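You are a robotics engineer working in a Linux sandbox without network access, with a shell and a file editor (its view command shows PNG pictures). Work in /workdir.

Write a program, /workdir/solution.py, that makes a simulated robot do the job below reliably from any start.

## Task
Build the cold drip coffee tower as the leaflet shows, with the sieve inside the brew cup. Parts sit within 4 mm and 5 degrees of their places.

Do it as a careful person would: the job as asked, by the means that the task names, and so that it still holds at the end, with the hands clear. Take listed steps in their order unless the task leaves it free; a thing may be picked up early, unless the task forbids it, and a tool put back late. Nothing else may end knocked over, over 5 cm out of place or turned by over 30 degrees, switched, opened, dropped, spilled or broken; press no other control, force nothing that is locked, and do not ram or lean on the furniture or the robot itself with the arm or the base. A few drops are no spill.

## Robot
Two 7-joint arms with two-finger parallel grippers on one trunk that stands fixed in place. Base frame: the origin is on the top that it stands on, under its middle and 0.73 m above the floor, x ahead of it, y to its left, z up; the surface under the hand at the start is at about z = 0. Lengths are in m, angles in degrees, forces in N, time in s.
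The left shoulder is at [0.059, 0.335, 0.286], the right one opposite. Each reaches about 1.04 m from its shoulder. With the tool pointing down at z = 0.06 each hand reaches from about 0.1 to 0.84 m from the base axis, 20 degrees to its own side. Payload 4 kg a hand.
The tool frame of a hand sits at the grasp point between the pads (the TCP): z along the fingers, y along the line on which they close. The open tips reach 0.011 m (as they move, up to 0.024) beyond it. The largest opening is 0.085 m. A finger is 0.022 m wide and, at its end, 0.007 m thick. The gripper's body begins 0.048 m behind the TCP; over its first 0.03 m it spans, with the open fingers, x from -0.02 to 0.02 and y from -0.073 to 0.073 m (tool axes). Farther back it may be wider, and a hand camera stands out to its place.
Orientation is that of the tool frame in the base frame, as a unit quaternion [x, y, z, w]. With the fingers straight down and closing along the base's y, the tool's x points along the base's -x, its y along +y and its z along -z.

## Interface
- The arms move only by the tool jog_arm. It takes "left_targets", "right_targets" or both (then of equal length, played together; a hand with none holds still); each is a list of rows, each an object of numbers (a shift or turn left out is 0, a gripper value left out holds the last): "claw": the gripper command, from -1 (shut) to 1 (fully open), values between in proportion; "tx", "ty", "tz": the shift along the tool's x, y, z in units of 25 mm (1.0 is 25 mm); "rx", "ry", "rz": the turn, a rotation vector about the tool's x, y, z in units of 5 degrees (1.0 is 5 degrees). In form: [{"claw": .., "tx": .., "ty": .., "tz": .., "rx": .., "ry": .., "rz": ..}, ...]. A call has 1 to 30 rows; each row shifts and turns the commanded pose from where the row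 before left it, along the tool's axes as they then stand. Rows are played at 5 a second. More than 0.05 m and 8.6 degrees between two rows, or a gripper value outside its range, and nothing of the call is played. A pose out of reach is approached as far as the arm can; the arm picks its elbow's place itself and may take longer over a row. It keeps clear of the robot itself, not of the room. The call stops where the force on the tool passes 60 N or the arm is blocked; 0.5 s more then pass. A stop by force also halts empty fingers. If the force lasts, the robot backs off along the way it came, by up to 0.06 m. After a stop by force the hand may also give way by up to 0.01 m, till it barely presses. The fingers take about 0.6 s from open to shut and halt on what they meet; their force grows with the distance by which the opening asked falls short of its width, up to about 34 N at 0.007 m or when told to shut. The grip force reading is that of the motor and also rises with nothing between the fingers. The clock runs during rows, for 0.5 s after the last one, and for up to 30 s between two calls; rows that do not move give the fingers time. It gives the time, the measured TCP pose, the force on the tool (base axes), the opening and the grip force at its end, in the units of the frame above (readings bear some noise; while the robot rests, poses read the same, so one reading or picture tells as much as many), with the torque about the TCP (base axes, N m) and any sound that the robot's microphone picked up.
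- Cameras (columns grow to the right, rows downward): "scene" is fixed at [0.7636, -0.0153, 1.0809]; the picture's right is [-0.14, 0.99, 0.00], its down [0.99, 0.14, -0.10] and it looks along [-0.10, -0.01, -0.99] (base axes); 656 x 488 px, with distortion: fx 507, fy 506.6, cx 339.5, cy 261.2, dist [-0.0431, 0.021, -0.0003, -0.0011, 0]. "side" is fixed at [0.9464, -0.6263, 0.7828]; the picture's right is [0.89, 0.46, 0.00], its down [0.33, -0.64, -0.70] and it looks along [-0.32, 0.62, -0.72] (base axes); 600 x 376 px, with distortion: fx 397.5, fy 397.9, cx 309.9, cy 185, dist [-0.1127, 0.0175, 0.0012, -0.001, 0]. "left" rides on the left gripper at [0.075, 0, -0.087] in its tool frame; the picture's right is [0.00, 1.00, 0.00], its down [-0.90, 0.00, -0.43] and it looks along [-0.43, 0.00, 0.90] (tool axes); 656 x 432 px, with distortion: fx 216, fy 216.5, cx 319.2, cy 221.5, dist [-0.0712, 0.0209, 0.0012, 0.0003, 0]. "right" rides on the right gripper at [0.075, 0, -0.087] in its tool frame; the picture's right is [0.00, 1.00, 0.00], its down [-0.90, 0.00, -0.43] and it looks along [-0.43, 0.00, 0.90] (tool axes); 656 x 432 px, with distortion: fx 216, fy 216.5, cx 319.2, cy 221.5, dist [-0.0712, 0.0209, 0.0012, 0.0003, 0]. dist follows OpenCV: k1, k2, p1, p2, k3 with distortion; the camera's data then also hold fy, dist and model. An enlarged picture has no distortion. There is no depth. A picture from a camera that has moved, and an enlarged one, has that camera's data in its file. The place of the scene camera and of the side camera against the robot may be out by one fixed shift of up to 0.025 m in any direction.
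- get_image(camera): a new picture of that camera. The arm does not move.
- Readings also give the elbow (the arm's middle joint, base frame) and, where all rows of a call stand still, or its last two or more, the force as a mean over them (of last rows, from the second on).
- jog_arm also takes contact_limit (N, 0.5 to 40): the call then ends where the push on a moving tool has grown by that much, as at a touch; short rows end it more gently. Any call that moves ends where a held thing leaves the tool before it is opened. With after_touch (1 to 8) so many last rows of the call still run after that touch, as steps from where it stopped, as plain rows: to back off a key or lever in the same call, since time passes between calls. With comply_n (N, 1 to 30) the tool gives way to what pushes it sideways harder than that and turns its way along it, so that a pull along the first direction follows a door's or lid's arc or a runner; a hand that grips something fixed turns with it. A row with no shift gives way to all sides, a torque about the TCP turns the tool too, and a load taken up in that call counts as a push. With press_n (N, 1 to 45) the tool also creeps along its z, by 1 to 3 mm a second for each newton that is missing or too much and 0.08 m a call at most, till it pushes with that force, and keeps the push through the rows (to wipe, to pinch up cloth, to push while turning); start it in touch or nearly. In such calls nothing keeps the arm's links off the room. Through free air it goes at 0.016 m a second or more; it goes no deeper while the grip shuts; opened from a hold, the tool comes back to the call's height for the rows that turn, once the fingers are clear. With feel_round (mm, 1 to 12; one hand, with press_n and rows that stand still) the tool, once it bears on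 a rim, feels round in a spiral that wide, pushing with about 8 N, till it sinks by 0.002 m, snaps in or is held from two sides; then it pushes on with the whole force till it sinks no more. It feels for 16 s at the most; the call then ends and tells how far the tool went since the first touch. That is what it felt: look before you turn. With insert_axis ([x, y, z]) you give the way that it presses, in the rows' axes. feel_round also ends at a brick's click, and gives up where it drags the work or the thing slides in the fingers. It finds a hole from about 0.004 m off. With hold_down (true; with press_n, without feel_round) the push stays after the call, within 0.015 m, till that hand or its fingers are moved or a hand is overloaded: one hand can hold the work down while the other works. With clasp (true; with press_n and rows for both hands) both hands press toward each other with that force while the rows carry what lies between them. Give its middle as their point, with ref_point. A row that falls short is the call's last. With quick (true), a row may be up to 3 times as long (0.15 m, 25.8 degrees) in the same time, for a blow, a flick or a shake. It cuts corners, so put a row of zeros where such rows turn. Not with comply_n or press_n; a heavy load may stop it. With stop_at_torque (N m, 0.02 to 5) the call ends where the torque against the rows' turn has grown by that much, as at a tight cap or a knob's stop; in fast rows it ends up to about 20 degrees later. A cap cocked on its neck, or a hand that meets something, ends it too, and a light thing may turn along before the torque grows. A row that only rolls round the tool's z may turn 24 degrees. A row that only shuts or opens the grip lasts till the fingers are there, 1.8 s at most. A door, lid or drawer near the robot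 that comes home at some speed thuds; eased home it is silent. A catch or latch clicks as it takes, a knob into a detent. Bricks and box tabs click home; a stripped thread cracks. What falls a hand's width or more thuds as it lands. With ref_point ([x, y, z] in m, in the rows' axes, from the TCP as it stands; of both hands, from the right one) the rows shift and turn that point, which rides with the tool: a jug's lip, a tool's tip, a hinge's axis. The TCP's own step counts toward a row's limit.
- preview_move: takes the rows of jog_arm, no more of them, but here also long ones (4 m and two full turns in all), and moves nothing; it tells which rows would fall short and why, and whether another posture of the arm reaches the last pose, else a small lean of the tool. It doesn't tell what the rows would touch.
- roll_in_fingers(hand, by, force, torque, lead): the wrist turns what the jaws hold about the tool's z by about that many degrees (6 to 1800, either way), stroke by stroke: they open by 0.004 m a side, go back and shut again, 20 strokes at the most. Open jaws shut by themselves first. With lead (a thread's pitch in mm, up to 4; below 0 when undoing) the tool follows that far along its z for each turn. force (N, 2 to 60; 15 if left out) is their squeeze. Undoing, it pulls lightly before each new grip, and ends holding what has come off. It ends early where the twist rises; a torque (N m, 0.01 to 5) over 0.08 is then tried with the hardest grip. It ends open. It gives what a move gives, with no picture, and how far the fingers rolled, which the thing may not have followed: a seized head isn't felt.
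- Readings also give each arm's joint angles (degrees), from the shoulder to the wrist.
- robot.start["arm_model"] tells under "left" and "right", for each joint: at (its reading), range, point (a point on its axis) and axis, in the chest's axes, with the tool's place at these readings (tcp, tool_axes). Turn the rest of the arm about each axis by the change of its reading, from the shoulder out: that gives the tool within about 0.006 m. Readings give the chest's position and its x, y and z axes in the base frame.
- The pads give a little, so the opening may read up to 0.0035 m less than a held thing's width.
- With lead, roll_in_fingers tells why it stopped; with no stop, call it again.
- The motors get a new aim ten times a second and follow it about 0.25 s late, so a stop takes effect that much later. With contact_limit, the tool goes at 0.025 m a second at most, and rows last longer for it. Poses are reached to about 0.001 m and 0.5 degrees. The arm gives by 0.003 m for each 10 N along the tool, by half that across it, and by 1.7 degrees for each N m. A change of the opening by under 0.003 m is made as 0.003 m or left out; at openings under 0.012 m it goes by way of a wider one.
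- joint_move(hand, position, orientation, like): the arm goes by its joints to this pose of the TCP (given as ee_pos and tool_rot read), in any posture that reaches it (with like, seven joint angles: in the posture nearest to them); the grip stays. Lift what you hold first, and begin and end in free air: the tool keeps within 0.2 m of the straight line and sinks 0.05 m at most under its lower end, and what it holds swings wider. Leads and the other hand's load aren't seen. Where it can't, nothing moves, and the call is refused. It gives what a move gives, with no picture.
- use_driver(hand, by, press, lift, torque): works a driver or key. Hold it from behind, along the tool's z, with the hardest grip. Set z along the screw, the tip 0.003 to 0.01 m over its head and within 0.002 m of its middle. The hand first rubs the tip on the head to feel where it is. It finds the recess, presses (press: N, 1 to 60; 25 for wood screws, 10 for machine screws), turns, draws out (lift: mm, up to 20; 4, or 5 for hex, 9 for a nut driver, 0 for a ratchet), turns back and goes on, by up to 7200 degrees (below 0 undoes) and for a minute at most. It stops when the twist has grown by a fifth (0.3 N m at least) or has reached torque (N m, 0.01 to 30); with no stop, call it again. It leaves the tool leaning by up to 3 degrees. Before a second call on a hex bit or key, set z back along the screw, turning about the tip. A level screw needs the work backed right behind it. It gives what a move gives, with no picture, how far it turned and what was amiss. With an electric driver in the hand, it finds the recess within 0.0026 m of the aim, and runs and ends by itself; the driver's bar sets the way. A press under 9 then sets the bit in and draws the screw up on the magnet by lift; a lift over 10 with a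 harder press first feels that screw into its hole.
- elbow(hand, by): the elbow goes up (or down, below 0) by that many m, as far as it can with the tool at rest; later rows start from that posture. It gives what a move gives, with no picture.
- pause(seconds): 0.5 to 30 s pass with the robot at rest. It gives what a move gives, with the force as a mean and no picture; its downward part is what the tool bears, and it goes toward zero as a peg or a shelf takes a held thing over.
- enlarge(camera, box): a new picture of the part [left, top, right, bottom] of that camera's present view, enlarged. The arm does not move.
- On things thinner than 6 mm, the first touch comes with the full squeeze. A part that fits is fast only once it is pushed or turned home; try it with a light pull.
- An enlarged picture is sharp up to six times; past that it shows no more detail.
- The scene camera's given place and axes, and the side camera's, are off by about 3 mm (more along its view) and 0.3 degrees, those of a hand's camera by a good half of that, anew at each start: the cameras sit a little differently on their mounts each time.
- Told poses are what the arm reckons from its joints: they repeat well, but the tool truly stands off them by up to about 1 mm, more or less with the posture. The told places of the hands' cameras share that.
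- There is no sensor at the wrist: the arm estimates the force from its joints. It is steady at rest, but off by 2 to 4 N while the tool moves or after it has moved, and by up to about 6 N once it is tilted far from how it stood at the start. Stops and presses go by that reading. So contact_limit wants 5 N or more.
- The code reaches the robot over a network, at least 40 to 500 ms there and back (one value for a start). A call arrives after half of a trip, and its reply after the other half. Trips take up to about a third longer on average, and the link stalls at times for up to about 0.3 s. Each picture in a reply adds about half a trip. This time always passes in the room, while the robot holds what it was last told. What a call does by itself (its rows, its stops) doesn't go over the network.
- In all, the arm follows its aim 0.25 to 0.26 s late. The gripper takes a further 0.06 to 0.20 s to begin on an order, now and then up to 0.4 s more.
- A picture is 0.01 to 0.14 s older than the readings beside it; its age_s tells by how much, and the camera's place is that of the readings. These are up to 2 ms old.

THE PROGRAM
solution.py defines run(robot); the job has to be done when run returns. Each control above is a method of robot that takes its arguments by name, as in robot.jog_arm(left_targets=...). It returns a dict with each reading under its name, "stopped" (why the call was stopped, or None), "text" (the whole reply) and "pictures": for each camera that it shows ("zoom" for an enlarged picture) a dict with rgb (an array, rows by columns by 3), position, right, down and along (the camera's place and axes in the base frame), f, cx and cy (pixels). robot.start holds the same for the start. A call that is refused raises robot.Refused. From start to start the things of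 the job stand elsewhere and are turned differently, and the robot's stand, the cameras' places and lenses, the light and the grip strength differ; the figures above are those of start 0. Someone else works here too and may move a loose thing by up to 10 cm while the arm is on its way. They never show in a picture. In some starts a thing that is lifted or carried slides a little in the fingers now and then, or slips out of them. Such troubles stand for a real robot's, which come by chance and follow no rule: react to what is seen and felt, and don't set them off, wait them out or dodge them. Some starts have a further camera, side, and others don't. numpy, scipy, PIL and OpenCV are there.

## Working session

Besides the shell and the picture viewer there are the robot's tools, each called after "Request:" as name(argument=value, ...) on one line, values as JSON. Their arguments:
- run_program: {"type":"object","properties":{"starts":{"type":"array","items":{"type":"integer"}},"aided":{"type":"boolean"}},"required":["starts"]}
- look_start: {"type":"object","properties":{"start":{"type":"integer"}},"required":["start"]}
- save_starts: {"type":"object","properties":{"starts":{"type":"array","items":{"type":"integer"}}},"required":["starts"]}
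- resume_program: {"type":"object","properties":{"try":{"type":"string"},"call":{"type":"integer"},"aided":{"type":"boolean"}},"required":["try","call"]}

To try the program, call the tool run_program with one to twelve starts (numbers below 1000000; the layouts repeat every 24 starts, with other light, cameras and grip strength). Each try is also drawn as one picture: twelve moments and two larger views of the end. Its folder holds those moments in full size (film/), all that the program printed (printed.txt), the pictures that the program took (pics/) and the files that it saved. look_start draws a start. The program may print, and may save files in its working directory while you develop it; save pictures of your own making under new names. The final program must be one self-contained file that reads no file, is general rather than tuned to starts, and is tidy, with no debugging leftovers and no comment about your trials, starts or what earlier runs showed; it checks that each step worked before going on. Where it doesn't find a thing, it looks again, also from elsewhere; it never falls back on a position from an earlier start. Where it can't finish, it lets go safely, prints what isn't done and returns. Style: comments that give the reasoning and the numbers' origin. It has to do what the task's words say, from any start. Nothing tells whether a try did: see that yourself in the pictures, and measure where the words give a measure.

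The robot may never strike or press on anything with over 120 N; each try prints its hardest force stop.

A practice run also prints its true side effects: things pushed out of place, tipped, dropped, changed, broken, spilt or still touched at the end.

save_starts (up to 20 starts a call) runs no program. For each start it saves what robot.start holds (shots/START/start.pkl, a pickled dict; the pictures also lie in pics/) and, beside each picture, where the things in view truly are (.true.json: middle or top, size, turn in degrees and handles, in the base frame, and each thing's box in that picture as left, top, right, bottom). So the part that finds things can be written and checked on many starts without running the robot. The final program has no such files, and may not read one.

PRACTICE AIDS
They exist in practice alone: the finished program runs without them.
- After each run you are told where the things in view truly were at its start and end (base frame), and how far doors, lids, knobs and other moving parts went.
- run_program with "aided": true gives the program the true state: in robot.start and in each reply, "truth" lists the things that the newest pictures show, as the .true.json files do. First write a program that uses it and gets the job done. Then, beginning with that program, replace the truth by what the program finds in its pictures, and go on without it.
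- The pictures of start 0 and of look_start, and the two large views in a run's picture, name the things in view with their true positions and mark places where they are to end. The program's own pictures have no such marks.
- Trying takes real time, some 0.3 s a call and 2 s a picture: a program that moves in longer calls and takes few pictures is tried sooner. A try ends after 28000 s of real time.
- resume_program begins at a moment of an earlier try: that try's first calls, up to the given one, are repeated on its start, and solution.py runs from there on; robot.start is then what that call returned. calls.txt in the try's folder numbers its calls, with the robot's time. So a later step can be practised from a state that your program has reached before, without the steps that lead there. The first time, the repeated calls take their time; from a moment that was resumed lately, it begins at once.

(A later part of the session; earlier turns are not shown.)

```bash
cd /workdir; cat src/c_vision.py
```

```text
# ---------------------------------------------------------------- seeing

DIRECTIONS = 8  # an edge's direction is told in steps of 22.5 degrees
MAT = 8 * MM  # about the level of the mat's top; the hands' cameras measure it
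COLOURS = ("dark", "light", "grey", "brass", "blue", "black")


class Camera:
    """What is learnt about one camera: how it sits off its told place, and the mat's colour in it."""

    def __init__(self, robot, name):
        self.robot, self.name, self.lens = robot, name, robot.start["pictures"][name]
        self.size = np.array(self.lens["rgb"].shape[1::-1])
        self.error = np.zeros(6)  # shift and turn in the camera's own axes
        self.offset = np.zeros(3)  # shift in the base axes
        self.mat = None

    def look(self, eye, points=None, hands=()):
        """A view from the told pose eye that frames the points, or the whole picture."""
        low, high = np.zeros(2), self.size
        if points is not None:
            q = eye.shifted(self.offset).local(points)
            rays = np.clip(q[:, :2] / np.maximum(q[:, 2:], 0.02), -2, 2)
            square = dot(rays, rays)[:, None]
            k1, k2 = self.lens.get("dist", (0, 0))[:2]
            pixels = rays * (1 + k1 * square + k2 * square ** 2) * self.lens["f"] + (self.lens["cx"], self.lens["cy"])
            low, high = np.clip(pixels.min(0), 0, self.size), np.clip(pixels.max(0), 0, self.size)
            # Past six times there is no more detail, and a square frame keeps the scale moderate.
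            half = np.minimum(max(np.max(high - low), self.size[0] / 6), self.size) / 2
            middle = np.clip((low + high) / 2, half, self.size - half)
            low, high = middle - half, middle + half
        box = [int(value) for value in (*low, *high)]
        picture = self.robot.enlarge(camera=self.name, box=box)["pictures"]["zoom"]
        # A hand camera's told place is off the arm's by a shift that does not turn with the hand, so the arm's is used.
        return View(dict(picture, position=eye.p), self, hands)


class View:
    """An enlarged picture, which has no distortion, with the hands that may stand in front of things in it."""

    def __init__(self, picture, camera, hands=()):
        self.camera, self.hands = camera, list(hands)
        self.told = camera_pose(picture)
        self.shift = np.zeros(3)  # what this one picture is off by
        self.f, self.centre = picture["f"], np.array([picture["cx"], picture["cy"]])
        self.rgb = np.asarray(picture["rgb"], np.float32) / 255
        self.size = np.array(self.rgb.shape[1::-1])
        # The root evens out the contrast between the dark and the bright parts.
        self.tone = cv2.GaussianBlur(np.sqrt(self.rgb + 0.01), (0, 0), 0.8)
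        self.layers_at = {}

    @property
    def pose(self):
        error = self.camera.error
        return (self.told * Pose(error[:3], turn(error[3:]))).shifted(self.camera.offset + self.shift)

    def project(self, points):
        q = self.pose.local(points)
        return q[..., :2] / np.maximum(q[..., 2:], 1e-3) * self.f + self.centre

    def slopes(self, points, about):
        """Pixels that each point moves for a shift along each base axis and a turn about that point: N x 2 x 6."""
        pose = self.pose
        q = pose.local(points)
        depth = np.maximum(q[:, 2], 1e-3)[:, None, None]
        shifts = self.f / depth * (pose.R.T[None, :2] - q[:, :2, None] / depth * pose.R[:, 2])
        return np.concatenate([shifts, np.cross((points - about)[:, None], shifts)], 2)

    def scale(self, point):
        """Pixels per metre at that point."""
        return self.f / np.maximum(self.pose.local(point)[..., 2], 0.03)

    def on_level(self, pixels, z):
        """Where the rays through these pixels meet the level z."""
        pose = self.pose
        rays = np.c_[(pixels - self.centre) / self.f, np.ones(len(pixels))] @ pose.R.T
        return pose.p + rays * ((z - pose.p[2]) / np.minimum(rays[:, 2], -1e-3))[:, None]

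    def frames(self, points):
        pixels = self.project(points)
        return np.all((pixels > 3) & (pixels < self.size - 4), -1)

    def shows(self, points, blockers=()):
        return self.frames(points) & in_sight(points, self.pose.p, list(blockers) + self.hands)

    def marks(self, things, others, spacing):
        """Points and tangents along the visible edges of the things, so many pixels apart, or less on thin ones."""
        points, tangents = [], []
        for thing in things:
            step = min(spacing / self.scale(thing.middle), thing.shape.radius / 4)
            own = thing.shape.edges(thing.pose.local(self.pose.p), step)
            points.append(thing.pose.at(own[0]))
            tangents.append(own[1] @ thing.pose.R.T)
        points, tangents = np.concatenate(points), np.concatenate(tangents)
        seen = self.shows(points, list(things) + list(others))
        return points[seen], tangents[seen]

    def normals(self, points, tangents):
        along = unit(np.einsum("nij,nj->ni", self.slopes(points, points)[..., :3], tangents))
        return along[:, ::-1] * (1, -1)

    def layers(self, shrink):
        """Maps from 0 to 1, made so many times smaller: one for each edge direction, then one for each colour."""
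        if shrink not in self.layers_at:
            tone, rgb = (cv2.resize(image, None, fx=1 / shrink, fy=1 / shrink, interpolation=cv2.INTER_AREA)
                         for image in (self.tone, self.rgb))
            gx, gy = (cv2.Sobel(tone, cv2.CV_32F, *order) / 8 for order in ((1, 0), (0, 1)))
            c, s = (gx * gx - gy * gy).mean(2), 2 * (gx * gy).mean(2)
            power = np.hypot(c, s) + 1e-12
            strength = power / (power + (0.006 + 3 * np.median(power) ** 0.5) ** 2)
            maps = []
            for twice in np.arange(DIRECTIONS) * 2 * np.pi / DIRECTIONS:
                facing = np.maximum((c * np.cos(twice) + s * np.sin(twice)) / power, 0)
                maps.append(cv2.GaussianBlur((strength * facing ** 2).astype(np.float32), (0, 0), 0.7))
            # A blank border takes the points that a shift moves out of the picture.
            maps = np.stack(maps + colour_maps(rgb, self.camera.mat))
            self.layers_at[shrink] = np.pad(maps, ((0, 0), (1, 1), (1, 1)))
        return self.layers_at[shrink]

    def nearest_edges(self, pixels, normals, reach):
        """How many normals' lengths away the best edge within reach lies, and how clear it is, from 0 to 1."""
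        if len(pixels) == 0:
            return np.zeros(0), np.zeros(0)
        offsets = np.arange(-reach - 1, reach + 1.01, 0.5)
        line = pixels[:, None] + offsets[None, :, None] * normals[:, None]
        across = 0
        for side in (-1.2, 0, 1.2):
            at = (line + side * normals[:, None, ::-1] * (1, -1)).astype(np.float32)
            across = across + cv2.remap(self.tone, at[..., 0], at[..., 1], cv2.INTER_LINEAR,
                                        borderMode=cv2.BORDER_REPLICATE) / 3
        slope = np.sqrt(((across[:, 2:] - across[:, :-2]) ** 2).mean(2))
        before, here, after = slope[:, :-2], slope[:, 1:-1], slope[:, 2:]
        grain = 0.004 + 2 * np.percentile(slope, 10)
        clear = here ** 2 / (here ** 2 + grain ** 2) * ((here > before) & (here >= after))
        best = np.argmax(clear * np.sqrt(here) * np.exp(-(offsets[2:-2] / reach) ** 2 * 1.5), 1)
        pick = np.arange(len(pixels)), best
        bend = np.minimum(before[pick] - 2 * here[pick] + after[pick], -1e-9)
        return offsets[2:-2][best] + np.clip(0.25 * (before[pick] - after[pick]) / bend, -0.25, 0.25), clear[pick]

    def misses(self, points, tangents, about, reach):
        """For edge points: the steps to the real edge, their slopes for a twist, and a weight that spares outliers.

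        A step is a pixel, or 0.3 mm where that is more: no size here is known more closely.
        """
        normals = self.normals(points, tangents)
        step = np.maximum(self.scale(points) * 0.3 * MM, 1)[:, None]
        miss, clear = self.nearest_edges(self.project(points), normals * step, reach)
        slopes = np.einsum("ni,nij->nj", normals / step, self.slopes(points, about))
        return miss, slopes, clear * np.maximum(1 - (miss / reach) ** 2, 0) ** 2


def in_sight(points, eye, blockers):
    seen = np.ones(len(points), bool)
    for blocker in blockers:
        seen[seen] = ~blocker.blocks(points[seen], eye)
    return seen


def camera_pose(picture):
    axes = np.stack([picture[key] for key in ("right", "down", "along")], 1)
    return Pose(picture["position"], Rotation.from_matrix(axes).as_matrix())


def tints(rgb):
    """Log ratios of red and of blue to green, and log brightness: the first two hardly change with the light's strength."""
    logs = np.log(rgb + 0.03)
    return logs[..., 0] - logs[..., 1], logs[..., 2] - logs[..., 1], logs.max(-1)


def find_mat(view):
    """The mat's colour, and points all over it. It is the one large, pale green thing within the arms' reach."""
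    rgb = cv2.GaussianBlur(view.rgb, (0, 0), 1.5)
    points = view.on_level(np.argwhere(np.ones(rgb.shape[:2]))[:, ::-1], MAT).reshape(rgb.shape)
    red, blue, bright = tints(rgb)
    # A warm or cold light trades red for blue and leaves their sum alone: -0.16 on the mat, 0 on grey. Wood is redder.
    green = (red + blue < -0.08) & (red < 0.05) & (blue < 0) & (bright > np.log(0.25))
    green &= (np.abs(points[..., 0] - 0.6) < 0.35) & (np.abs(points[..., 1]) < 0.75)
    green = cv2.morphologyEx(green.astype(np.uint8), cv2.MORPH_OPEN, np.ones((3, 3)))
    count, labels, stats, _ = cv2.connectedComponentsWithStats(green)
    if count < 2:
        raise Trouble("the mat is not in sight")
    areas = stats[1:, cv2.CC_STAT_AREA]
    mat = np.isin(labels, 1 + np.flatnonzero(areas > 0.15 * areas.max()))
    return np.median(rgb[mat], 0), points[mat]


def colour_maps(rgb, mat):
    """How much each pixel looks like each of COLOURS, taken against the mat so that cast and exposure drop out."""
    def above(value, limit, width):
        return np.clip((value - limit) / width + 0.5, 0, 1)

    red, blue, bright = (here - there for here, there in zip(tints(cv2.GaussianBlur(rgb, (0, 0), 0.6)), tints(mat)))
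    # Measured (warm, pink): steel and china (-0.04, 0.16), light wood (0.3 to 0.8, 0.05), dark wood (0.1 to 0.6, 0.25).
    warm, pink = red - blue, red + blue
    dim = above(-bright, 0.45, 0.4)
    light = above(warm, 0.17, 0.12) * above(-pink, -0.17, 0.08)
    grey = above(pink, 0.08, 0.06) * above(-np.abs(warm + 0.03), -0.13, 0.1) * above(bright, -0.9, 0.3)
    maps = dict(dark=np.maximum(above(pink, 0.16, 0.06) * above(warm, 0.04, 0.08), above(warm, 0.1, 0.12) * dim),
                light=light, grey=grey, brass=np.maximum(light, grey), blue=above(-warm, 0.17, 0.16), black=dim)
    return [maps[name].astype(np.float32) for name in COLOURS]


class Template:
    """What things at about these poses look like in one view, to be scored at many twists."""

    def __init__(self, view, things, others, blur, coloured=False):
        about = things[0].middle
        shrink = max(1.0, round(2 * blur * view.scale(about)) / 2)
        self.layers = view.layers(shrink)
        points, tangents = view.marks(things, others, 3 * shrink)
        normals = view.normals(points, tangents)
        self.layer = np.round(np.arctan2(normals[:, 1], normals[:, 0]) / np.pi * DIRECTIONS).astype(int) % DIRECTIONS
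        self.count = len(points)
        if coloured:
            paint = things[0].shape.paint
            spots = things[0].pose.at(np.concatenate([r * around(10) + UP * z for _, r, z in paint]))
            colours = np.repeat([DIRECTIONS + COLOURS.index(colour) for colour, _, _ in paint], 10)
            seen = view.shows(spots, [*things, *others])
            points, self.layer = np.r_[points, spots[seen]], np.r_[self.layer, colours[seen]]
        # The points as (column, row, 1) times their depth, which a small twist changes in proportion.
        lens = np.r_[np.c_[np.eye(2) * view.f, view.centre + 0.5 + shrink] / shrink, [UP]] @ view.pose.R.T
        self.points = (lens @ (points - view.pose.p).T).astype(np.float32)
        self.slopes = np.concatenate(np.broadcast_arrays(lens[:, None], np.cross(points - about, lens[:, None])), 2)

    def shares(self, twists):
        """For each twist, from 0 to 1: the share of the edges that are there, and how well the colours suit."""
        x, y, depth = self.points[:, None] + twists.astype(np.float32) @ np.swapaxes(self.slopes, 1, 2).astype(np.float32)
        height, width = self.layers.shape[1:]
        values = self.layers[self.layer, np.clip(y / depth, 0, height - 1).astype(np.int32),
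                             np.clip(x / depth, 0, width - 1).astype(np.int32)]
        colours = values[:, self.count:].mean(1) if len(self.layer) > self.count else np.ones(len(twists))
        return values[:, :self.count].sum(1) / max(self.count, 12), 0.3 + 0.7 * colours

    def scores(self, twists):
        return np.concatenate([np.prod(self.shares(twists[first:first + 4000]), 0) for first in range(0, len(twists), 4000)])


def spans(shift, lean=(0, 0, 0), R=np.eye(3)):
    """Twists as columns: shifts (mm) along the axes of R and turns (degrees) about them, less those that are 0."""
    sizes = np.r_[np.multiply(shift, MM), np.multiply(lean, DEG)]
    return (np.kron(np.eye(2), R) * sizes)[:, sizes > 0]


def leeway(thing, shift, lean, spin=0):
    """Shifts along the base axes, leans across the thing's axis, and a spin about it if it has holes to show one."""
    return np.c_[spans(shift), spans((0, 0, 0), (lean, lean, spin if thing.shape.holes else 0), thing.pose.R)]


def lattice(free, step, size, most=np.inf):
    """Twists up to each column of free, spaced so that a thing of that size moves by step from one to the next."""
    lengths = norm(free[:3].T) + size * norm(free[3:].T)
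    counts = np.minimum(np.round(lengths / step), most).astype(int)
    lines = [np.arange(-count, count + 1) * step / length for count, length in zip(counts, lengths)]
    return np.stack(np.meshgrid(*lines), -1).reshape(-1, len(lines)) @ free.T


def peaks(views, things, others, free, coloured=False, count=1):
    """The things, moved together to each of the best few matches within free, sought from coarse to fine."""
    size = things[0].shape.bound

    def apart(twists):
        return norm(twists[:, :3]) + size * norm(twists[:, 3:])

    def rate(templates, twists):  # of equal matches the nearest wins
        return sum(template.scores(twists) * template.count ** 0.5 for template in templates) - 1e-3 * apart(twists)

    coarse = min(2.4 * MM, size / 18, apart(free.T).max() / 3)
    while np.prod(2 * np.round(apart(free.T) / coarse) + 1) > 30000:
        coarse *= 1.1
    twists = lattice(free, coarse, size)
    scores = rate([Template(view, things, others, coarse, coloured) for view in views], twists)
    for _ in range(count):
        best = twists[np.argmax(scores)]
        scores[apart(twists - best) < 3.5 * coarse] = -1
        found, blur = things, coarse
        while True:
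            found = [thing.twisted(best, found[0].middle) for thing in found]
            if blur < 0.7 * MM:
                break
            blur *= 0.6
            templates = [Template(view, found, others, blur, coloured) for view in views]
            best, steps = np.zeros(6), lattice(free, blur, size, 1)
            for _ in range(3):
                best = best + steps[np.argmax(rate(templates, best + steps))]
        yield found


def search(views, things, others, free):
    return next(peaks(views, things, others, free))


def spun(views, things, others):
    """The things, turned together about the first one's axis to where its three holes match best."""
    first = things[0]
    options = [[thing.twisted(np.r_[0, 0, 0, first.pose.axis * spin * DEG], first.middle) for thing in things]
               for spin in range(-60, 60, 2)]
    return max(options, key=lambda option: sum(Template(view, option, others, MM).scores(np.zeros((1, 6)))[0] for view in views))


def refine(views, things, others, free, reaches=(4, 3, 2, 2)):
    """The twist about the first thing's middle that lays the edges on those seen. free's columns are likely twists."""
    about = things[0].middle
    marks = [view.marks(things, others, 5) for view in views]
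    amounts = np.zeros(free.shape[1])
    for reach in reaches:
        move = Pose(np.zeros(3)).twisted(free @ amounts, about)
        normal, right = np.eye(len(amounts)), -amounts
        for view, (points, tangents) in zip(views, marks):
            miss, slopes, weights = view.misses(move.at(points), tangents @ move.R.T, about, reach)
            weighted = (slopes @ free).T * discounted(weights)
            normal, right = normal + weighted @ slopes @ free, right + weighted @ miss
        amounts = amounts + np.linalg.solve(normal, right)
    return free @ amounts


def discounted(weights):
    """Points along one outline err together, so a view counts as 30 independent points of 0.5 px at the most."""
    return weights * min(1, 30 / max(weights.sum(), 1)) / 0.5 ** 2


def agreement(views, things, others):
    """The share of the visible edges that are found where they should be."""
    found = np.concatenate([view.misses(*view.marks(things, others, 5), things[0].middle, 2.5)[2] for view in views])
    return found.sum() / max(len(found), 25)


def locate(views, thing, others, coarse, fine, coloured=False, count=3):
    """The thing as it fits the views best, sought within coarse and then fitted within fine, and its agreement.

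    Where the pictures do not clearly speak for another pose, it is taken to be about where it was expected.
    """
    fits = []
    for start, in [[thing], *peaks(views, [thing], others, coarse, coloured, count)]:
        found = start.twisted(refine(views, [start], others, fine), start.middle)
        fits.append((found, agreement(views, [found], others)))
    return max(fits, key=lambda fit: fit[1] + 0.04 * (fit is fits[0]))


def calibrate(views, thing, free):
    """Fits a hand camera's error, and the thing's pose, to views of it from several sides.

    The camera is told to within about 2.5 mm and 0.2 degrees, and the arm adds some tenths of a mm at each posture.
    """
    camera, about = views[0].camera, thing.middle
    mount, wobble = np.diag([2.5 * MM] * 3 + [0.2 * DEG] * 3), 0.4 * MM
    count = free.shape[1]
    amounts = np.zeros(count + 6 + 3 * len(views))
    for step, reach in enumerate((2, 5, 3, 2, 2)):
        now = thing.twisted(free @ amounts[:count], about)
        normal, right = np.eye(len(amounts)), -amounts
        for index, view in enumerate(views):
            own = slice(count + 6 + 3 * index, count + 9 + 3 * index)
            view.shift = wobble * amounts[own]
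            points, tangents = view.marks([now], (), 5)
            miss, slopes, weights = view.misses(points, tangents, about, reach)
            eye, shift = view.pose, slopes[:, :3]
            if step == 0:  # too far out as yet to tell which edge is which, so the match as a whole leads
                miss = shift @ (search([view], [now], (), spans((10, 10, 0)))[0].middle - now.middle)
                weights = np.ones(len(miss))
            rows = np.zeros((len(miss), len(amounts)))
            rows[:, :count] = slopes @ free
            rows[:, count:count + 6] = -np.c_[shift @ eye.R, np.cross(points - eye.p, shift) @ eye.R] @ mount
            rows[:, own] = -shift * wobble
            weighted = rows.T * discounted(weights)
            normal, right = normal + weighted @ rows, right + weighted @ miss
        amounts = amounts + np.linalg.solve(normal, right)
        camera.error = mount @ amounts[count:count + 6]
    return thing.twisted(free @ amounts[:count], about)
```

```bash
cd /workdir; cat src/d_arm.py src/e_table.py
```

```text
# ---------------------------------------------------------------- the arms

DOWN = np.diag([-1.0, 1.0, -1.0])  # the tool pointing straight down
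WIDEST = 85 * MM


def fingertip(opening):
    """How far the fingertips stand beyond the TCP: 11 mm when open, 24 mm when shut, on links 57.5 mm long."""
    return 11 * MM + np.sqrt((57.5 * MM) ** 2 - (opening / 2 - 5.5 * MM) ** 2) - 44 * MM


@functools.cache
def hand_boxes(opening):
    """Low and high corners (tool frame) of boxes round the hand. The fingers' are tight, the others have 3 mm to spare."""
    half, end = opening / 2 / MM, fingertip(opening) / MM
    finger = [((-11, half, end - 37.5), (11, half + 7.5, end)),
              ((-7, half + 7.5, end - 37.5), (7, half + 13.5, end - 6)),
              ((-20, half, -48), (20, half + 33, end - 37.5)),
              ((-20, half, -48), (20, half / 2 + 52, end - 55))]
    other = [((x0, -y1, z0), (x1, -y0, z1)) for (x0, y0, z0), (x1, y1, z1) in finger]
    palm, wrist, camera = ((-23, -76, -95), (23, 76, -47)), ((-58, -50, -360), (50, 50, -88)), ((30, -30, -115), (97, 30, -76))
    return np.array(finger + other + [palm, wrist, camera]) * MM


@functools.cache
def hand_skin(opening):
    """Points on the faces of those boxes, closest together on the smallest."""
    points = []
    for low, high in hand_boxes(opening):
        spacing = np.clip(np.prod(high - low) ** (1 / 3) / 4, 5 * MM, 18 * MM)
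        lines = [np.linspace(a, b, 2 + int((b - a) / spacing)) for a, b in zip(low, high)]
        block = np.stack(np.meshgrid(*lines), -1).reshape(-1, 3)
        points.append(block[np.any(np.isclose(block, low) | np.isclose(block, high), 1)])
    return np.concatenate(points)


class Hand:
    """A hand at one moment, as something that hides things and is to be kept off."""

    def __init__(self, pose, opening):
        self.pose = pose
        boxes = hand_boxes(round(float(np.clip(opening, 0, WIDEST)), 3))
        self.low, self.high = boxes[:, 0] - 2 * MM, boxes[:, 1] + 2 * MM

    def blocks(self, points, eye):
        p, way = self.pose.local(points)[:, None], ((eye - points) @ self.pose.R)[:, None] + 1e-12
        crossings = np.sort([(self.low - p) / way, (self.high - p) / way], 0)
        enter, leave = crossings[0].max(-1), crossings[1].min(-1)
        # A box that the ray leaves only beyond the eye is the camera's own housing.
        return np.any((enter < leave) & (leave > 0) & (leave < 1), 1)

    def gap(self, points):
        """The distance from a sausage that holds the whole hand and wrist."""
        q = self.pose.local(points)
        return norm(q - UP * np.clip(q[..., 2:], -0.3, -0.06)) - 0.11


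class Arm:
    """One arm with its hand and camera. Its poses are the told ones plus the offset that the camera has shown."""

    def __init__(self, robot, name, readings):
        self.robot, self.name, self.readings = robot, name, readings
        self.side = 1 if name == "left" else -1
        self.camera = Camera(robot, name)
        self.mount = self.pose.inverse() * camera_pose(self.camera.lens)
        model = robot.start["arm_model"][name]
        chest = Pose(readings["chest position"], np.transpose(readings["chest axes"]))
        first, second, _, elbow, _, wrist, _, tcp = chest.at([*model["point"], model["tcp"]])
        self.shoulder = np.r_[first[:2], second[2]]
        self.upper, self.fore, self.beyond = norm(elbow - second), norm(wrist - elbow), norm(tcp - wrist)
        self.load = None  # the thing held,
        self.in_hand = None  # its pose in the tool frame,
        self.held_width = None  # and the opening read on it

    @property
    def pose(self):
        return Pose(self.readings[self.name + "_ee_pos"] + self.camera.offset,
                    Rotation.from_quat(self.readings[self.name + "_tool_rot"]).as_matrix())

    @property
    def opening(self):
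        return self.readings[self.name + "_gripper_width"]

    @property
    def hand(self):
        return Hand(self.pose, self.opening)

    @property
    def skin(self):
        """Points on the hand and its load, in the tool frame."""
        skin = hand_skin(round(float(np.clip(self.opening, 0, WIDEST)), 3))
        return np.r_[skin, self.in_hand.at(self.load.shape.skin)] if self.load else skin

    def look(self, points, hands=()):
        return self.camera.look((self.pose * self.mount).shifted(-self.camera.offset), points, [self.hand, *hands])

    def pinched(self, thing):
        """The thing as flat pads hold a round part: its axis midway between them and square to their closing line."""
        if thing.shape.holes:
            return thing
        held = self.pose.inverse() * thing.pose
        pinch = held.p + held.axis * dot(UP * 12 * MM - held.p, held.axis)
        return Thing(thing.shape, self.pose * held.twisted(np.r_[0, -pinch[1], 0, swing(held.axis, held.axis * (1, 0, 1))], pinch))

    def wrist_line(self, tool):
        """The distance and way from the shoulder to the wrist, and the ways up and to the left across that line."""
        line = tool.p - tool.axis * self.beyond - self.shoulder
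        way = unit(line)
        high = unit(UP - way * way[..., 2:])
        return norm(line), way, high, np.cross(high, way)

    def posture(self, tool):
        """The wrist's distance and its three angles at these tool poses, with the elbow swung out as far as now."""
        _, _, high, left = self.wrist_line(self.pose)
        elbow = self.readings[self.name + "_elbow"] - self.shoulder
        swivel = np.arctan2(elbow @ left, elbow @ high)
        reach, way, high, left = self.wrist_line(tool)
        bulge = np.cos(swivel) * high + np.sin(swivel) * left
        cosine = np.clip((self.fore ** 2 - self.upper ** 2 + reach ** 2) / (2 * reach * self.fore), -1, 1)[..., None]
        forearm, hinge = cosine * way - np.sqrt(1 - cosine ** 2) * bulge, np.cross(bulge, way)
        sweep = np.arctan2(dot(tool.axis, hinge), dot(tool.axis, np.cross(hinge, forearm)))
        roll = np.arctan2(-dot(forearm, tool.R[..., 1]), dot(forearm, tool.R[..., 0]))
        return reach, sweep, angle(forearm, tool.axis), roll

    def strain(self, tool):
        """0 where the arm is at ease and 1 where plans end; the joints' limits and the straight wrist lie at 1.5 or more."""
        reach, sweep, bend, roll = self.posture(tool)
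        longest = self.upper + self.fore
        return np.max([0 * reach, (reach - longest + 0.075) / 0.05, (0.36 - reach) / 0.06, (np.abs(sweep) / DEG - 90) / 40,
                       (bend / DEG - 96) / 14, (35 - bend / DEG) / 15, (np.abs(roll) / DEG - 105) / 45], 0)

    def line(self, a, b, stride, ease=False):
        """Poses from a straight to b, rolling the way round on which the last joint does not pass its stop."""
        lean = swing(a.axis, b.axis)
        roll = turn_between(turn(lean) @ a.R, b.R)[2]
        roll += 2 * np.pi * np.round((self.posture(b)[3] - self.posture(a)[3] - roll) / (2 * np.pi))
        steps = [1.0] * int(np.ceil(max(norm(b.p - a.p) / stride, np.hypot(norm(lean), roll) / (8 * DEG), 0.5)))
        if ease and len(steps) > 1:
            steps = [0.25, 0.6, *steps[1:], 0.6, 0.25]
        shares = (np.cumsum([0, *steps]) / sum(steps))[:, None]
        return Pose(a.p + shares * (b.p - a.p), turn(shares * lean) @ a.R @ turn(shares * roll * UP))

    def jog(self, rows, **options):
        """Plays the rows. Tells why they were stopped, if they were."""
        for first in range(0, len(rows), 30):
            self.readings.update(self.robot.jog_arm(**{self.name + "_targets": rows[first:first + 30]}, **options))
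            if self.load:
                self.load.pose = self.pose * self.in_hand
                if self.opening < self.held_width - 6 * MM:
                    lost, self.load = self.load, None
                    raise Lost(lost, "slipped out of the fingers")
            if self.readings["stopped"]:
                return self.readings["stopped"]
        return None

    def rows(self, goal, stride, ease):
        poses = self.line(self.pose, goal, stride, ease)
        shifts = np.einsum("ni,nij->nj", np.diff(poses.p, axis=0), poses.R[:-1]) / (25 * MM)
        turns = turn_between(poses.R[:-1], poses.R[1:]) / (5 * DEG)
        return [dict(zip(("tx", "ty", "tz", "rx", "ry", "rz"), map(float, row))) for row in np.c_[shifts, turns]]

    def move(self, goal, stride=40 * MM, within=6 * MM):
        """Goes straight through free air, and makes up what is left while that is more than within."""
        for _ in range(3):
            stopped = self.jog(self.rows(goal, stride, True) + [{}])
            if stopped:
                raise Trouble(f"the {self.name} arm was stopped: {stopped}")
            left = norm(self.pose.p - goal.p) + 0.08 * norm(turn_between(self.pose.R, goal.R))
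            if left < within:
                return
        if left > within + 3 * MM:
            raise Trouble(f"the {self.name} arm does not reach {np.round(goal.p, 3)}")

    def feel(self, goal, stride):
        """Goes slowly and stops at a touch; 7 N is just over what the force reading may err by. Tells the way left."""
        self.jog(self.rows(goal, stride, False), contact_limit=7)
        return norm(self.pose.p - goal.p)

    def grip(self, opening):
        self.jog([{"claw": float(np.clip(2 * opening / WIDEST - 1, -1, 1))}])


class Lost(Trouble):
    """A thing is no longer where it was thought to be."""

    def __init__(self, thing, why):
        super().__init__(f"the {thing.shape.name} {why}")
        self.thing = thing


# ---------------------------------------------------------------- what is where

KIT = [RING] * 2 + [RESERVOIR, CARAFE, CUP, DISH, LID, SIEVE] + [LONG_POST] * 3 + [SHORT_POST] * 3 + [ROD]
TILE = 120 * MM  # a part looks much the same anywhere within a square this wide
FALLEN = (0, 90, 180, 70, 110, 50, 25)  # the tilts at which a part is sought that does not stand, the likeliest first
SURE, LIKELY = 0.45, 0.3  # likeness at which a part counts as found anywhere, and where it is expected


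def likeness(views, thing, others):
    colours = [Template(view, [thing], others, MM, True).shares(np.zeros((1, 6)))[1][0] for view in views]
    return agreement(views, [thing], others) * np.mean(colours)


def tiles(low, high):
    """The middles of the squares that cover a level rectangle."""
    counts = np.ceil((high - low)[:2] / TILE).astype(int)
    lines = [(a + b) / 2 + TILE * (np.arange(count) - (count - 1) / 2) for a, b, count in zip(low, high, counts)]
    return [np.array([x, y, low[2]]) for x in lines[0] for y in lines[1]]


def best_view(views, point):
    return min(views, key=lambda view: np.max(np.abs(view.project(point) / view.size - 0.5)))


class Table:
    """The tower as far as it is built, the loose parts, and what they are laid out on."""

    def __init__(self):
        self.tower, self.loose, self.fixtures = [], [], []
        self.mirages = []  # finds that a closer look has not borne out
        self.stand = None
        self.level = MAT

    def things(self, *without):
        return [thing for thing in self.tower + self.loose + self.fixtures if thing not in without]

    def missing(self):
        shapes = list(KIT)
        for thing in self.tower[1:] + self.loose:
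            shapes.remove(thing.shape)
        return shapes

    def clearance(self, clouds, without=(), hand=None):
        """The least distance of each cloud of points from the things, the leaflet and another hand."""
        points = clouds.reshape(-1, 3)
        # The leaflet's board stands behind the mat, 0.13 m or more from the base's middle. It leans back, 0.27 m high.
        ahead = points[:, 0] - (self.tower[0].pose.p[0] - 0.13)
        gaps = np.minimum(np.maximum((ahead + 0.5 * points[:, 2]) * 0.9, points[:, 2] - 0.28), Shape.BORDER)
        if hand:
            gaps = np.minimum(gaps, hand.gap(points))
        low, high = points.min(0), points.max(0)
        for thing in self.things(*without):
            first, last = thing.box(Shape.BORDER)
            if np.all(first < high) and np.all(last > low):
                near = np.flatnonzero((points[:, 2] < last[2]) & (points[:, 1] > first[1]) & (points[:, 1] < last[1]))
                gaps[near] = np.minimum(gaps[near], thing.gap(points[near]))
        return gaps.reshape(clouds.shape[:-1]).min(-1)

    def has_room(self, thing):
        """Whether the thing can be there, given the parts known; a fit may be some millimetres out."""
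        skin = thing.skin
        return all(np.mean(other.gap(skin) < 1 * MM) < 0.15 and other.gap(thing.middle) > -3 * MM
                   and norm(other.middle - thing.middle) > 15 * MM for other in self.tower + self.loose)

    def confirm(self, views, things):
        """Follows the things where they have shifted a little. Returns those that should be in sight and are not."""
        absent = []
        for thing in things:
            view, others = best_view(views, thing.middle), self.things(thing)
            if view.shows(thing.skin, others).mean() < 0.4 or view.frames(thing.skin).mean() < 0.9:
                continue
            found, _ = locate([view], thing, others, spans((7, 7, 0)), spans((2, 2, 1), (1, 1, 0)), True, 1)
            if likeness([view], found, others) < LIKELY:
                absent.append(thing)
            elif thing.upright:
                thing.pose = thing.pose.shifted((found.middle - thing.middle) * (1, 1, 0))
        return absent

    def guesses(self, shape, views, places, tilt):
        """The best rough matches of the shape, tilted so far in any direction, in the tiles round the places."""
        blur = 3 * MM if tilt else 2.5 * MM
        shifts = lattice(spans((TILE / 2 / MM, TILE / 2 / MM, 0)), blur, 0)
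        sway = np.sin(tilt) * max(shape.height / 2, shape.radius)
        axes = around(1 + int(sway * np.pi / blur / 1.4)) * np.sin(tilt) + UP * np.cos(tilt)
        found = []
        for place in places:
            view = best_view(views, place)
            spots = place + shifts[:, :3] + UP * shape.radius
            colours = view.layers(2.0)[[DIRECTIONS + COLOURS.index(colour) for colour, _, _ in shape.paint]].max(0)
            pixels = np.clip((view.project(spots) / 2).astype(int) + 1, 0, np.array(colours.shape[::-1]) - 1)
            if tilt and np.sum(in_sight(spots[colours[pixels[:, 1], pixels[:, 0]] > 0.5], view.pose.p, self.things())) < 5:
                continue
            for axis in axes:
                thing = Thing(shape, shape.resting(place, axis, self.level))
                scores = Template(view, [thing], (), blur, True).scores(shifts)
                for _ in range(3):
                    best = np.argmax(scores)
                    found.append((scores[best], Thing(shape, thing.pose.shifted(shifts[best, :3])), view))
                    scores[norm(shifts - shifts[best]) < 20 * MM] = 0
        return sorted(found, key=lambda guess: -guess[0])

    def find(self, shape, views, places, tilts=(0,)):
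        """The best match of the shape that is not a part known already, with its likeness."""
        best, best_likeness = None, 0
        for tilt in tilts:
            tried = []
            for _, thing, view in self.guesses(shape, views, places, tilt * DEG):
                if any(map(thing.matches, tried + self.mirages)) or not self.has_room(thing):
                    continue
                tried.append(thing)
                others = self.tower + self.loose
                lean = 12 if 0 < tilt < 180 else 0
                fine = leeway(thing, (2, 2, 10 if lean or shape.holes else 2), lean / 3, 1)
                thing, _ = locate([view], thing, others, leeway(thing, (4, 4, 0), lean), fine, True, 1)
                if shape.holes:
                    thing, = spun([view], [thing], others)
                    thing = thing.twisted(refine([view], [thing], others, fine), thing.middle)
                value = likeness([view], thing, others)
                if value > best_likeness and self.has_room(thing) and not any(map(thing.matches, self.mirages)):
                    best, best_likeness = thing, value
                if len(tried) == 6:
                    break
            if best_likeness > SURE + 0.1:
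                break
        return best, best_likeness

    def gather(self, views, places, tilts=(0,)):
        """Looks for the missing parts, tilted as given. A ring cannot stand on its edge."""
        for shape in self.missing():
            thing, value = self.find(shape, views, places, [tilt for tilt in tilts if tilt <= 25 or not shape.holes])
            if value > (SURE if len(tilts) == 1 else LIKELY):
                self.loose.append(thing)

    def note_fixtures(self, views, places):
        """What each part is first seen standing in or on stays there when the part is taken."""
        self.stand, value = self.find(STAND, views, places)
        if value < SURE:
            self.stand = None
        under = {LONG_POST: RACK, ROD: BLOCK, RING: BARS, RESERVOIR: None if self.stand else STAND}
        for thing in self.loose:
            if under.get(thing.shape) and thing.upright:
                self.fixtures.append(Thing(under[thing.shape], Pose(thing.pose.p).raised_to(self.level)))
        self.fixtures += [self.stand] if self.stand else []
```

```bash
cd /workdir; cat src/f_plan.py
```

```text
# ---------------------------------------------------------------- planning

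HOVER = 90 * MM  # how far back along its axis the hand looks at a part, before a grip and after one
ARRIVAL = 30 * MM  # a part arrives this high over its mouth, in case it has slid down in the fingers


class Place:
    """Where a part goes: at an offset from the thing that bears it (figures in mm).

    entry: how far it travels from the mouth to its seat. drop: how far above the seat the fingers must let go.
    """

    def __init__(self, support, offset, entry, drop=0):
        self.support, self.offset = support, Pose(np.multiply(offset, MM))
        self.entry, self.drop = entry * MM, drop * MM
        self.release = (2 if drop else 4) * MM  # each finger opens by this much; less where there is no room

    @property
    def pose(self):
        return self.support.pose * self.offset


class Grasp:
    """The tool's pose in a part's frame, the width held, the room beside each open finger, and how poor a hold it is."""

    def __init__(self, pose, width, slack, cost):
        self.pose, self.width, self.slack, self.cost = pose, width, slack, cost


@functools.cache
def grasps(shape):
    """Every way to hold the shape across its axis, the best first. A ring is held by its rim, between two holes."""
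    found = []
    for rank, (width, z0, z1) in enumerate(shape.grips):
        end = fingertip(width)
        stretch = np.outer(np.arange(z0 + 0.25 * MM, z1, 0.5 * MM), UP)
        heights = z1 + np.r_[np.arange(12, -18, -1.5), np.arange(-18, (z0 - z1) / MM, -12)] * MM
        mounts = [Pose(np.zeros(3))]
        tilts = [0] + [sign * tilt for tilt in (8, 15, 22, 30, 45, 60, 75, 90, 105, 120) for sign in (1, -1)]
        if shape.holes:
            rim = Pose(around(6)[1] * (shape.radius - width / 2), turn(-30 * DEG * UP))
            mounts, tilts = [rim, rim * spins(2)[1]], [0]
        for tilt in tilts:
            R, options, kept = turn((0, tilt * DEG, 0)) @ DOWN, [], []
            # The pad's working face is 18 mm wide and reaches from 2 to 30 mm behind the tip; off draws it back.
            for height, off in itertools.product(heights, np.array((0, 4, 7, 10, 13) if abs(tilt) > 20 else (0,)) * MM):
                pose = Pose((np.sign(tilt) * off, 0, height) - R[:, 2] * (end - 15 * MM), R)
                x, _, z = pose.local(stretch).T
                contact = np.sum((np.abs(x) < 9 * MM) & (z < end - 2 * MM) & (z > end - 30 * MM)) * 0.5 * MM
                if contact >= 3.5 * MM and shape.gap((mounts[0] * pose).at(hand_skin(width + 6 * MM))).min() >= 2 * MM:
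                    options.append((abs(tilt) / 18 + 5 * (1 - contact / min(z1 - z0, 28 * MM)) + off / (10 * MM)
                                    + (z1 - height) / (60 * MM) + 3 * rank, pose))
            for cost, pose in sorted(options, key=lambda option: option[0]):
                if all(norm(pose.p - other) > (1 + min(abs(tilt) / 8, 3) + cost / 3 * bool(tilt)) * MM for other in kept):
                    kept.append(pose.p)
                    found += [Grasp(mount * pose, width, slack * MM, cost + extra)
                              for mount in mounts for slack, extra in ((8, 0), (4, 1.5))]
    return sorted(found, key=lambda grasp: grasp.cost)


class Planner:
    """Chooses hands, grasps and ways. Costs are in no unit: 1 is about as bad as a grasp tilted by 18 degrees."""

    def __init__(self, table, arms):
        self.table, self.arms = table, arms
        self.random = np.random.default_rng(0)
        self.whim = 0.0  # grows with each failure, so that the same choice is not made again

    def other(self, arm):
        return self.arms[1 - self.arms.index(arm)]

    def easiest(self, arm, tools, ways, skin, thing, ample, limit):
        """The cost and index of the best of the tool poses, each of which must also be good when shifted by the ways.

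        With no limit to the cost, a choice made earlier is being checked; it may then use up the margins that it left.
        """
        least, bearable, limit = (0, 1.25, np.inf) if limit is None else (1.5 * MM, 1, limit)
        ways = np.array([np.broadcast_to(way, tools.p.shape) for way in ways])
        strains = np.max([arm.strain(tools.shifted(way)) for way in ways], 0)
        costs = 3 * strains ** 2 + 0.1 * np.abs(arm.posture(tools)[3]) + self.whim * self.random.random(len(strains))
        order = np.argsort(costs)
        order = order[(strains[order] <= bearable) & (costs[order] < limit)]
        order = order[tools[order].at(skin)[..., 2].min(-1) > self.table.level + least + 1 * MM]
        if len(order):  # a sample of the points rules most of them out quickly
            order = order[self.table.clearance(tools[order].at(skin[::11]), [thing]) > least]
        best = None
        for index in order:
            if costs[index] >= limit - 0.1:
                break
            cloud = tools[index].at(skin)
            gap = self.table.clearance(cloud + ways[:, index, None], [thing]).min()
            cost = costs[index] + 3 * max(0, 1 - gap / ample) ** 2
            if gap > least and cost < limit:
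                limit, best = cost, index
        return (np.inf, None) if best is None else (limit, best)

    def taking(self, arm, thing, grasp, turns, limit=None):
        tools = thing.pose * turns * grasp.pose
        ways = [np.zeros(3), -tools.axis * HOVER / 2, -tools.axis * HOVER, UP * 60 * MM]
        return self.easiest(arm, tools, ways, hand_skin(grasp.width + 2 * grasp.slack), thing, 10 * MM, limit)

    def setting(self, arm, thing, held, width, place, limit=None):
        """The cost and the tool's pose for letting go there, with the tool at the pose held in the part's frame."""
        tools = place.pose.shifted(UP * place.drop) * spins(thing.shape.turns) * held
        ways = [np.zeros(3), -tools.axis * HOVER, UP * (place.entry - place.drop + ARRIVAL)]
        skin = np.r_[hand_skin(width), hand_skin(width + 2 * place.release)]
        cost, index = self.easiest(arm, tools, ways, skin, thing, 4 * MM, limit)
        return cost, None if index is None else tools[index]

    def choose(self, things, place):
        """The arm, the thing, the grasp and its turn that suit both the taking and the setting down; None if none do."""
        best, limit = None, np.inf
        turns = spins(things[0].shape.turns)
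        for grasp in grasps(things[0].shape):
            if grasp.cost > limit - 0.3:
                break
            for arm, thing in itertools.product(self.arms, things):
                cost = grasp.cost - 0.5 * arm.side * thing.middle[1] + 0.3 + self.whim * self.random.random()
                taking, index = self.taking(arm, thing, grasp, turns, limit - cost)
                if index is not None:
                    cost += taking
                    cost += self.setting(arm, thing, grasp.pose, grasp.width, place, limit - cost)[0]
                    if cost < limit:
                        limit, best = cost, (arm, thing, grasp, turns[index:index + 1])
        return best

    def route(self, arm, goal):
        """Poses to pass on the way to the goal: up, across and down, with a way round to a high end if need be."""
        start, skin, without, hand = arm.pose, arm.skin, [arm.load], self.other(arm).hand
        low, high = sorted((start, goal), key=lambda pose: pose.p[2])
        options = []
        for level in low.p[2] + np.arange(0, 0.36, 0.02):
            top = max(level, high.p[2])
            options.append([low.raised_to(level), high.raised_to(top)])
            if level < top - 0.03:
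                options += [[low.raised_to(level), via.raised_to(level), via, high] for via in high.shifted(0.17 * around(8))]
        if low is goal:
            options = [stops[::-1] for stops in options]
        # What slips out of a low hand falls less far, so height costs as well as length.
        costs = [norm(np.diff([pose.p for pose in (start, *stops, goal)], axis=0)).sum() + 0.03 * len(stops)
                 + 0.5 * min(pose.p[2] for pose in stops) for stops in options]
        bearable = max(1.3, arm.strain(start) + 0.05, arm.strain(goal) + 0.05)
        ample = 22 * MM if arm.load else 35 * MM
        best, limit = None, np.inf
        for index in np.argsort(costs):
            if costs[index] >= limit:
                break
            stops = options[index] + [goal]
            *across, down = [arm.line(a, b, 25 * MM) for a, b in zip(stops, stops[1:])]
            if max(arm.strain(leg).max() for leg in (*across, down)) > bearable:
                continue
            clouds = np.concatenate([leg.at(skin) for leg in across])
            gap = min(self.table.clearance(clouds, without, hand).min(), clouds[..., 2].min() - self.table.level)
            cost = costs[index] + 20 * max(0, ample - gap)
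            if gap > 4 * MM and cost < limit and self.table.clearance(down.at(skin), without).min() > 1 * MM:
                best, limit = stops, cost
        if best is None:
            raise Trouble(f"the {arm.name} arm has no clear way to {np.round(goal.p, 3)}")
        return best

    def vantage(self, arm, centre, eyes, costs):
        """The easiest tool pose that puts the camera at one of the eyes, each with a cost of its own, facing centre."""
        ahead, across = arm.mount.axis, arm.mount.R[:, 0]
        sights = [frame_on(ahead + aside * across).T for aside in (0, -0.5, 0.5)]
        rolls = spins(12).R
        R = np.array([frame_on(centre - eye) @ rolls @ sight for eye in eyes for sight in sights]).reshape(-1, 3, 3)
        tools = Pose(np.repeat(eyes, 36, 0) - R @ arm.mount.p, R)
        strains = arm.strain(tools)
        costs = (np.repeat(costs, 36) + 2 * strains ** 2 + 0.6 * angle(tools.axis, -UP) ** 2
                 + 0.15 * norm(turn_between(arm.pose.R, R)))
        for index in np.argsort(costs):
            cloud = tools[index].at(arm.skin)
            gap = self.table.clearance(cloud, [arm.load], self.other(arm).hand)
            if strains[index] < 1 and min(gap, cloud[:, 2].min() - self.table.level) > 45 * MM:
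                return tools[index]
        raise Trouble(f"the {arm.name} arm has no place to look from")

    def watch_pose(self, arm, place):
        """Where the other hand sees the held part and what bears it, along the closing line, about which a part swings."""
        watcher, thing = self.other(arm), arm.load
        mouth = place.pose.p + UP * place.entry
        seated = Thing(thing.shape, thing.pose.shifted(place.pose.p - thing.pose.p))
        points = np.r_[seated.skin, thing.skin]
        eyes = np.array([mouth + 0.37 * (np.cos(rise) * around(1, watcher.side * bearing)[0] + np.sin(rise) * UP)
                         for rise in np.array((20, 30, 42)) * DEG for bearing in np.arange(45, 136, 15) * DEG])
        seen = np.array([in_sight(points, eye, [*self.table.things(thing), arm.hand]).mean() for eye in eyes])
        along = np.abs(unit(eyes - mouth) @ arm.pose.R[:, 1])
        costs = 3 * (1 - seen) + 2 * (1 - along) + 2 * self.whim * self.random.random(len(eyes))
        return self.vantage(watcher, (mouth + thing.middle) / 2, eyes, costs)
```

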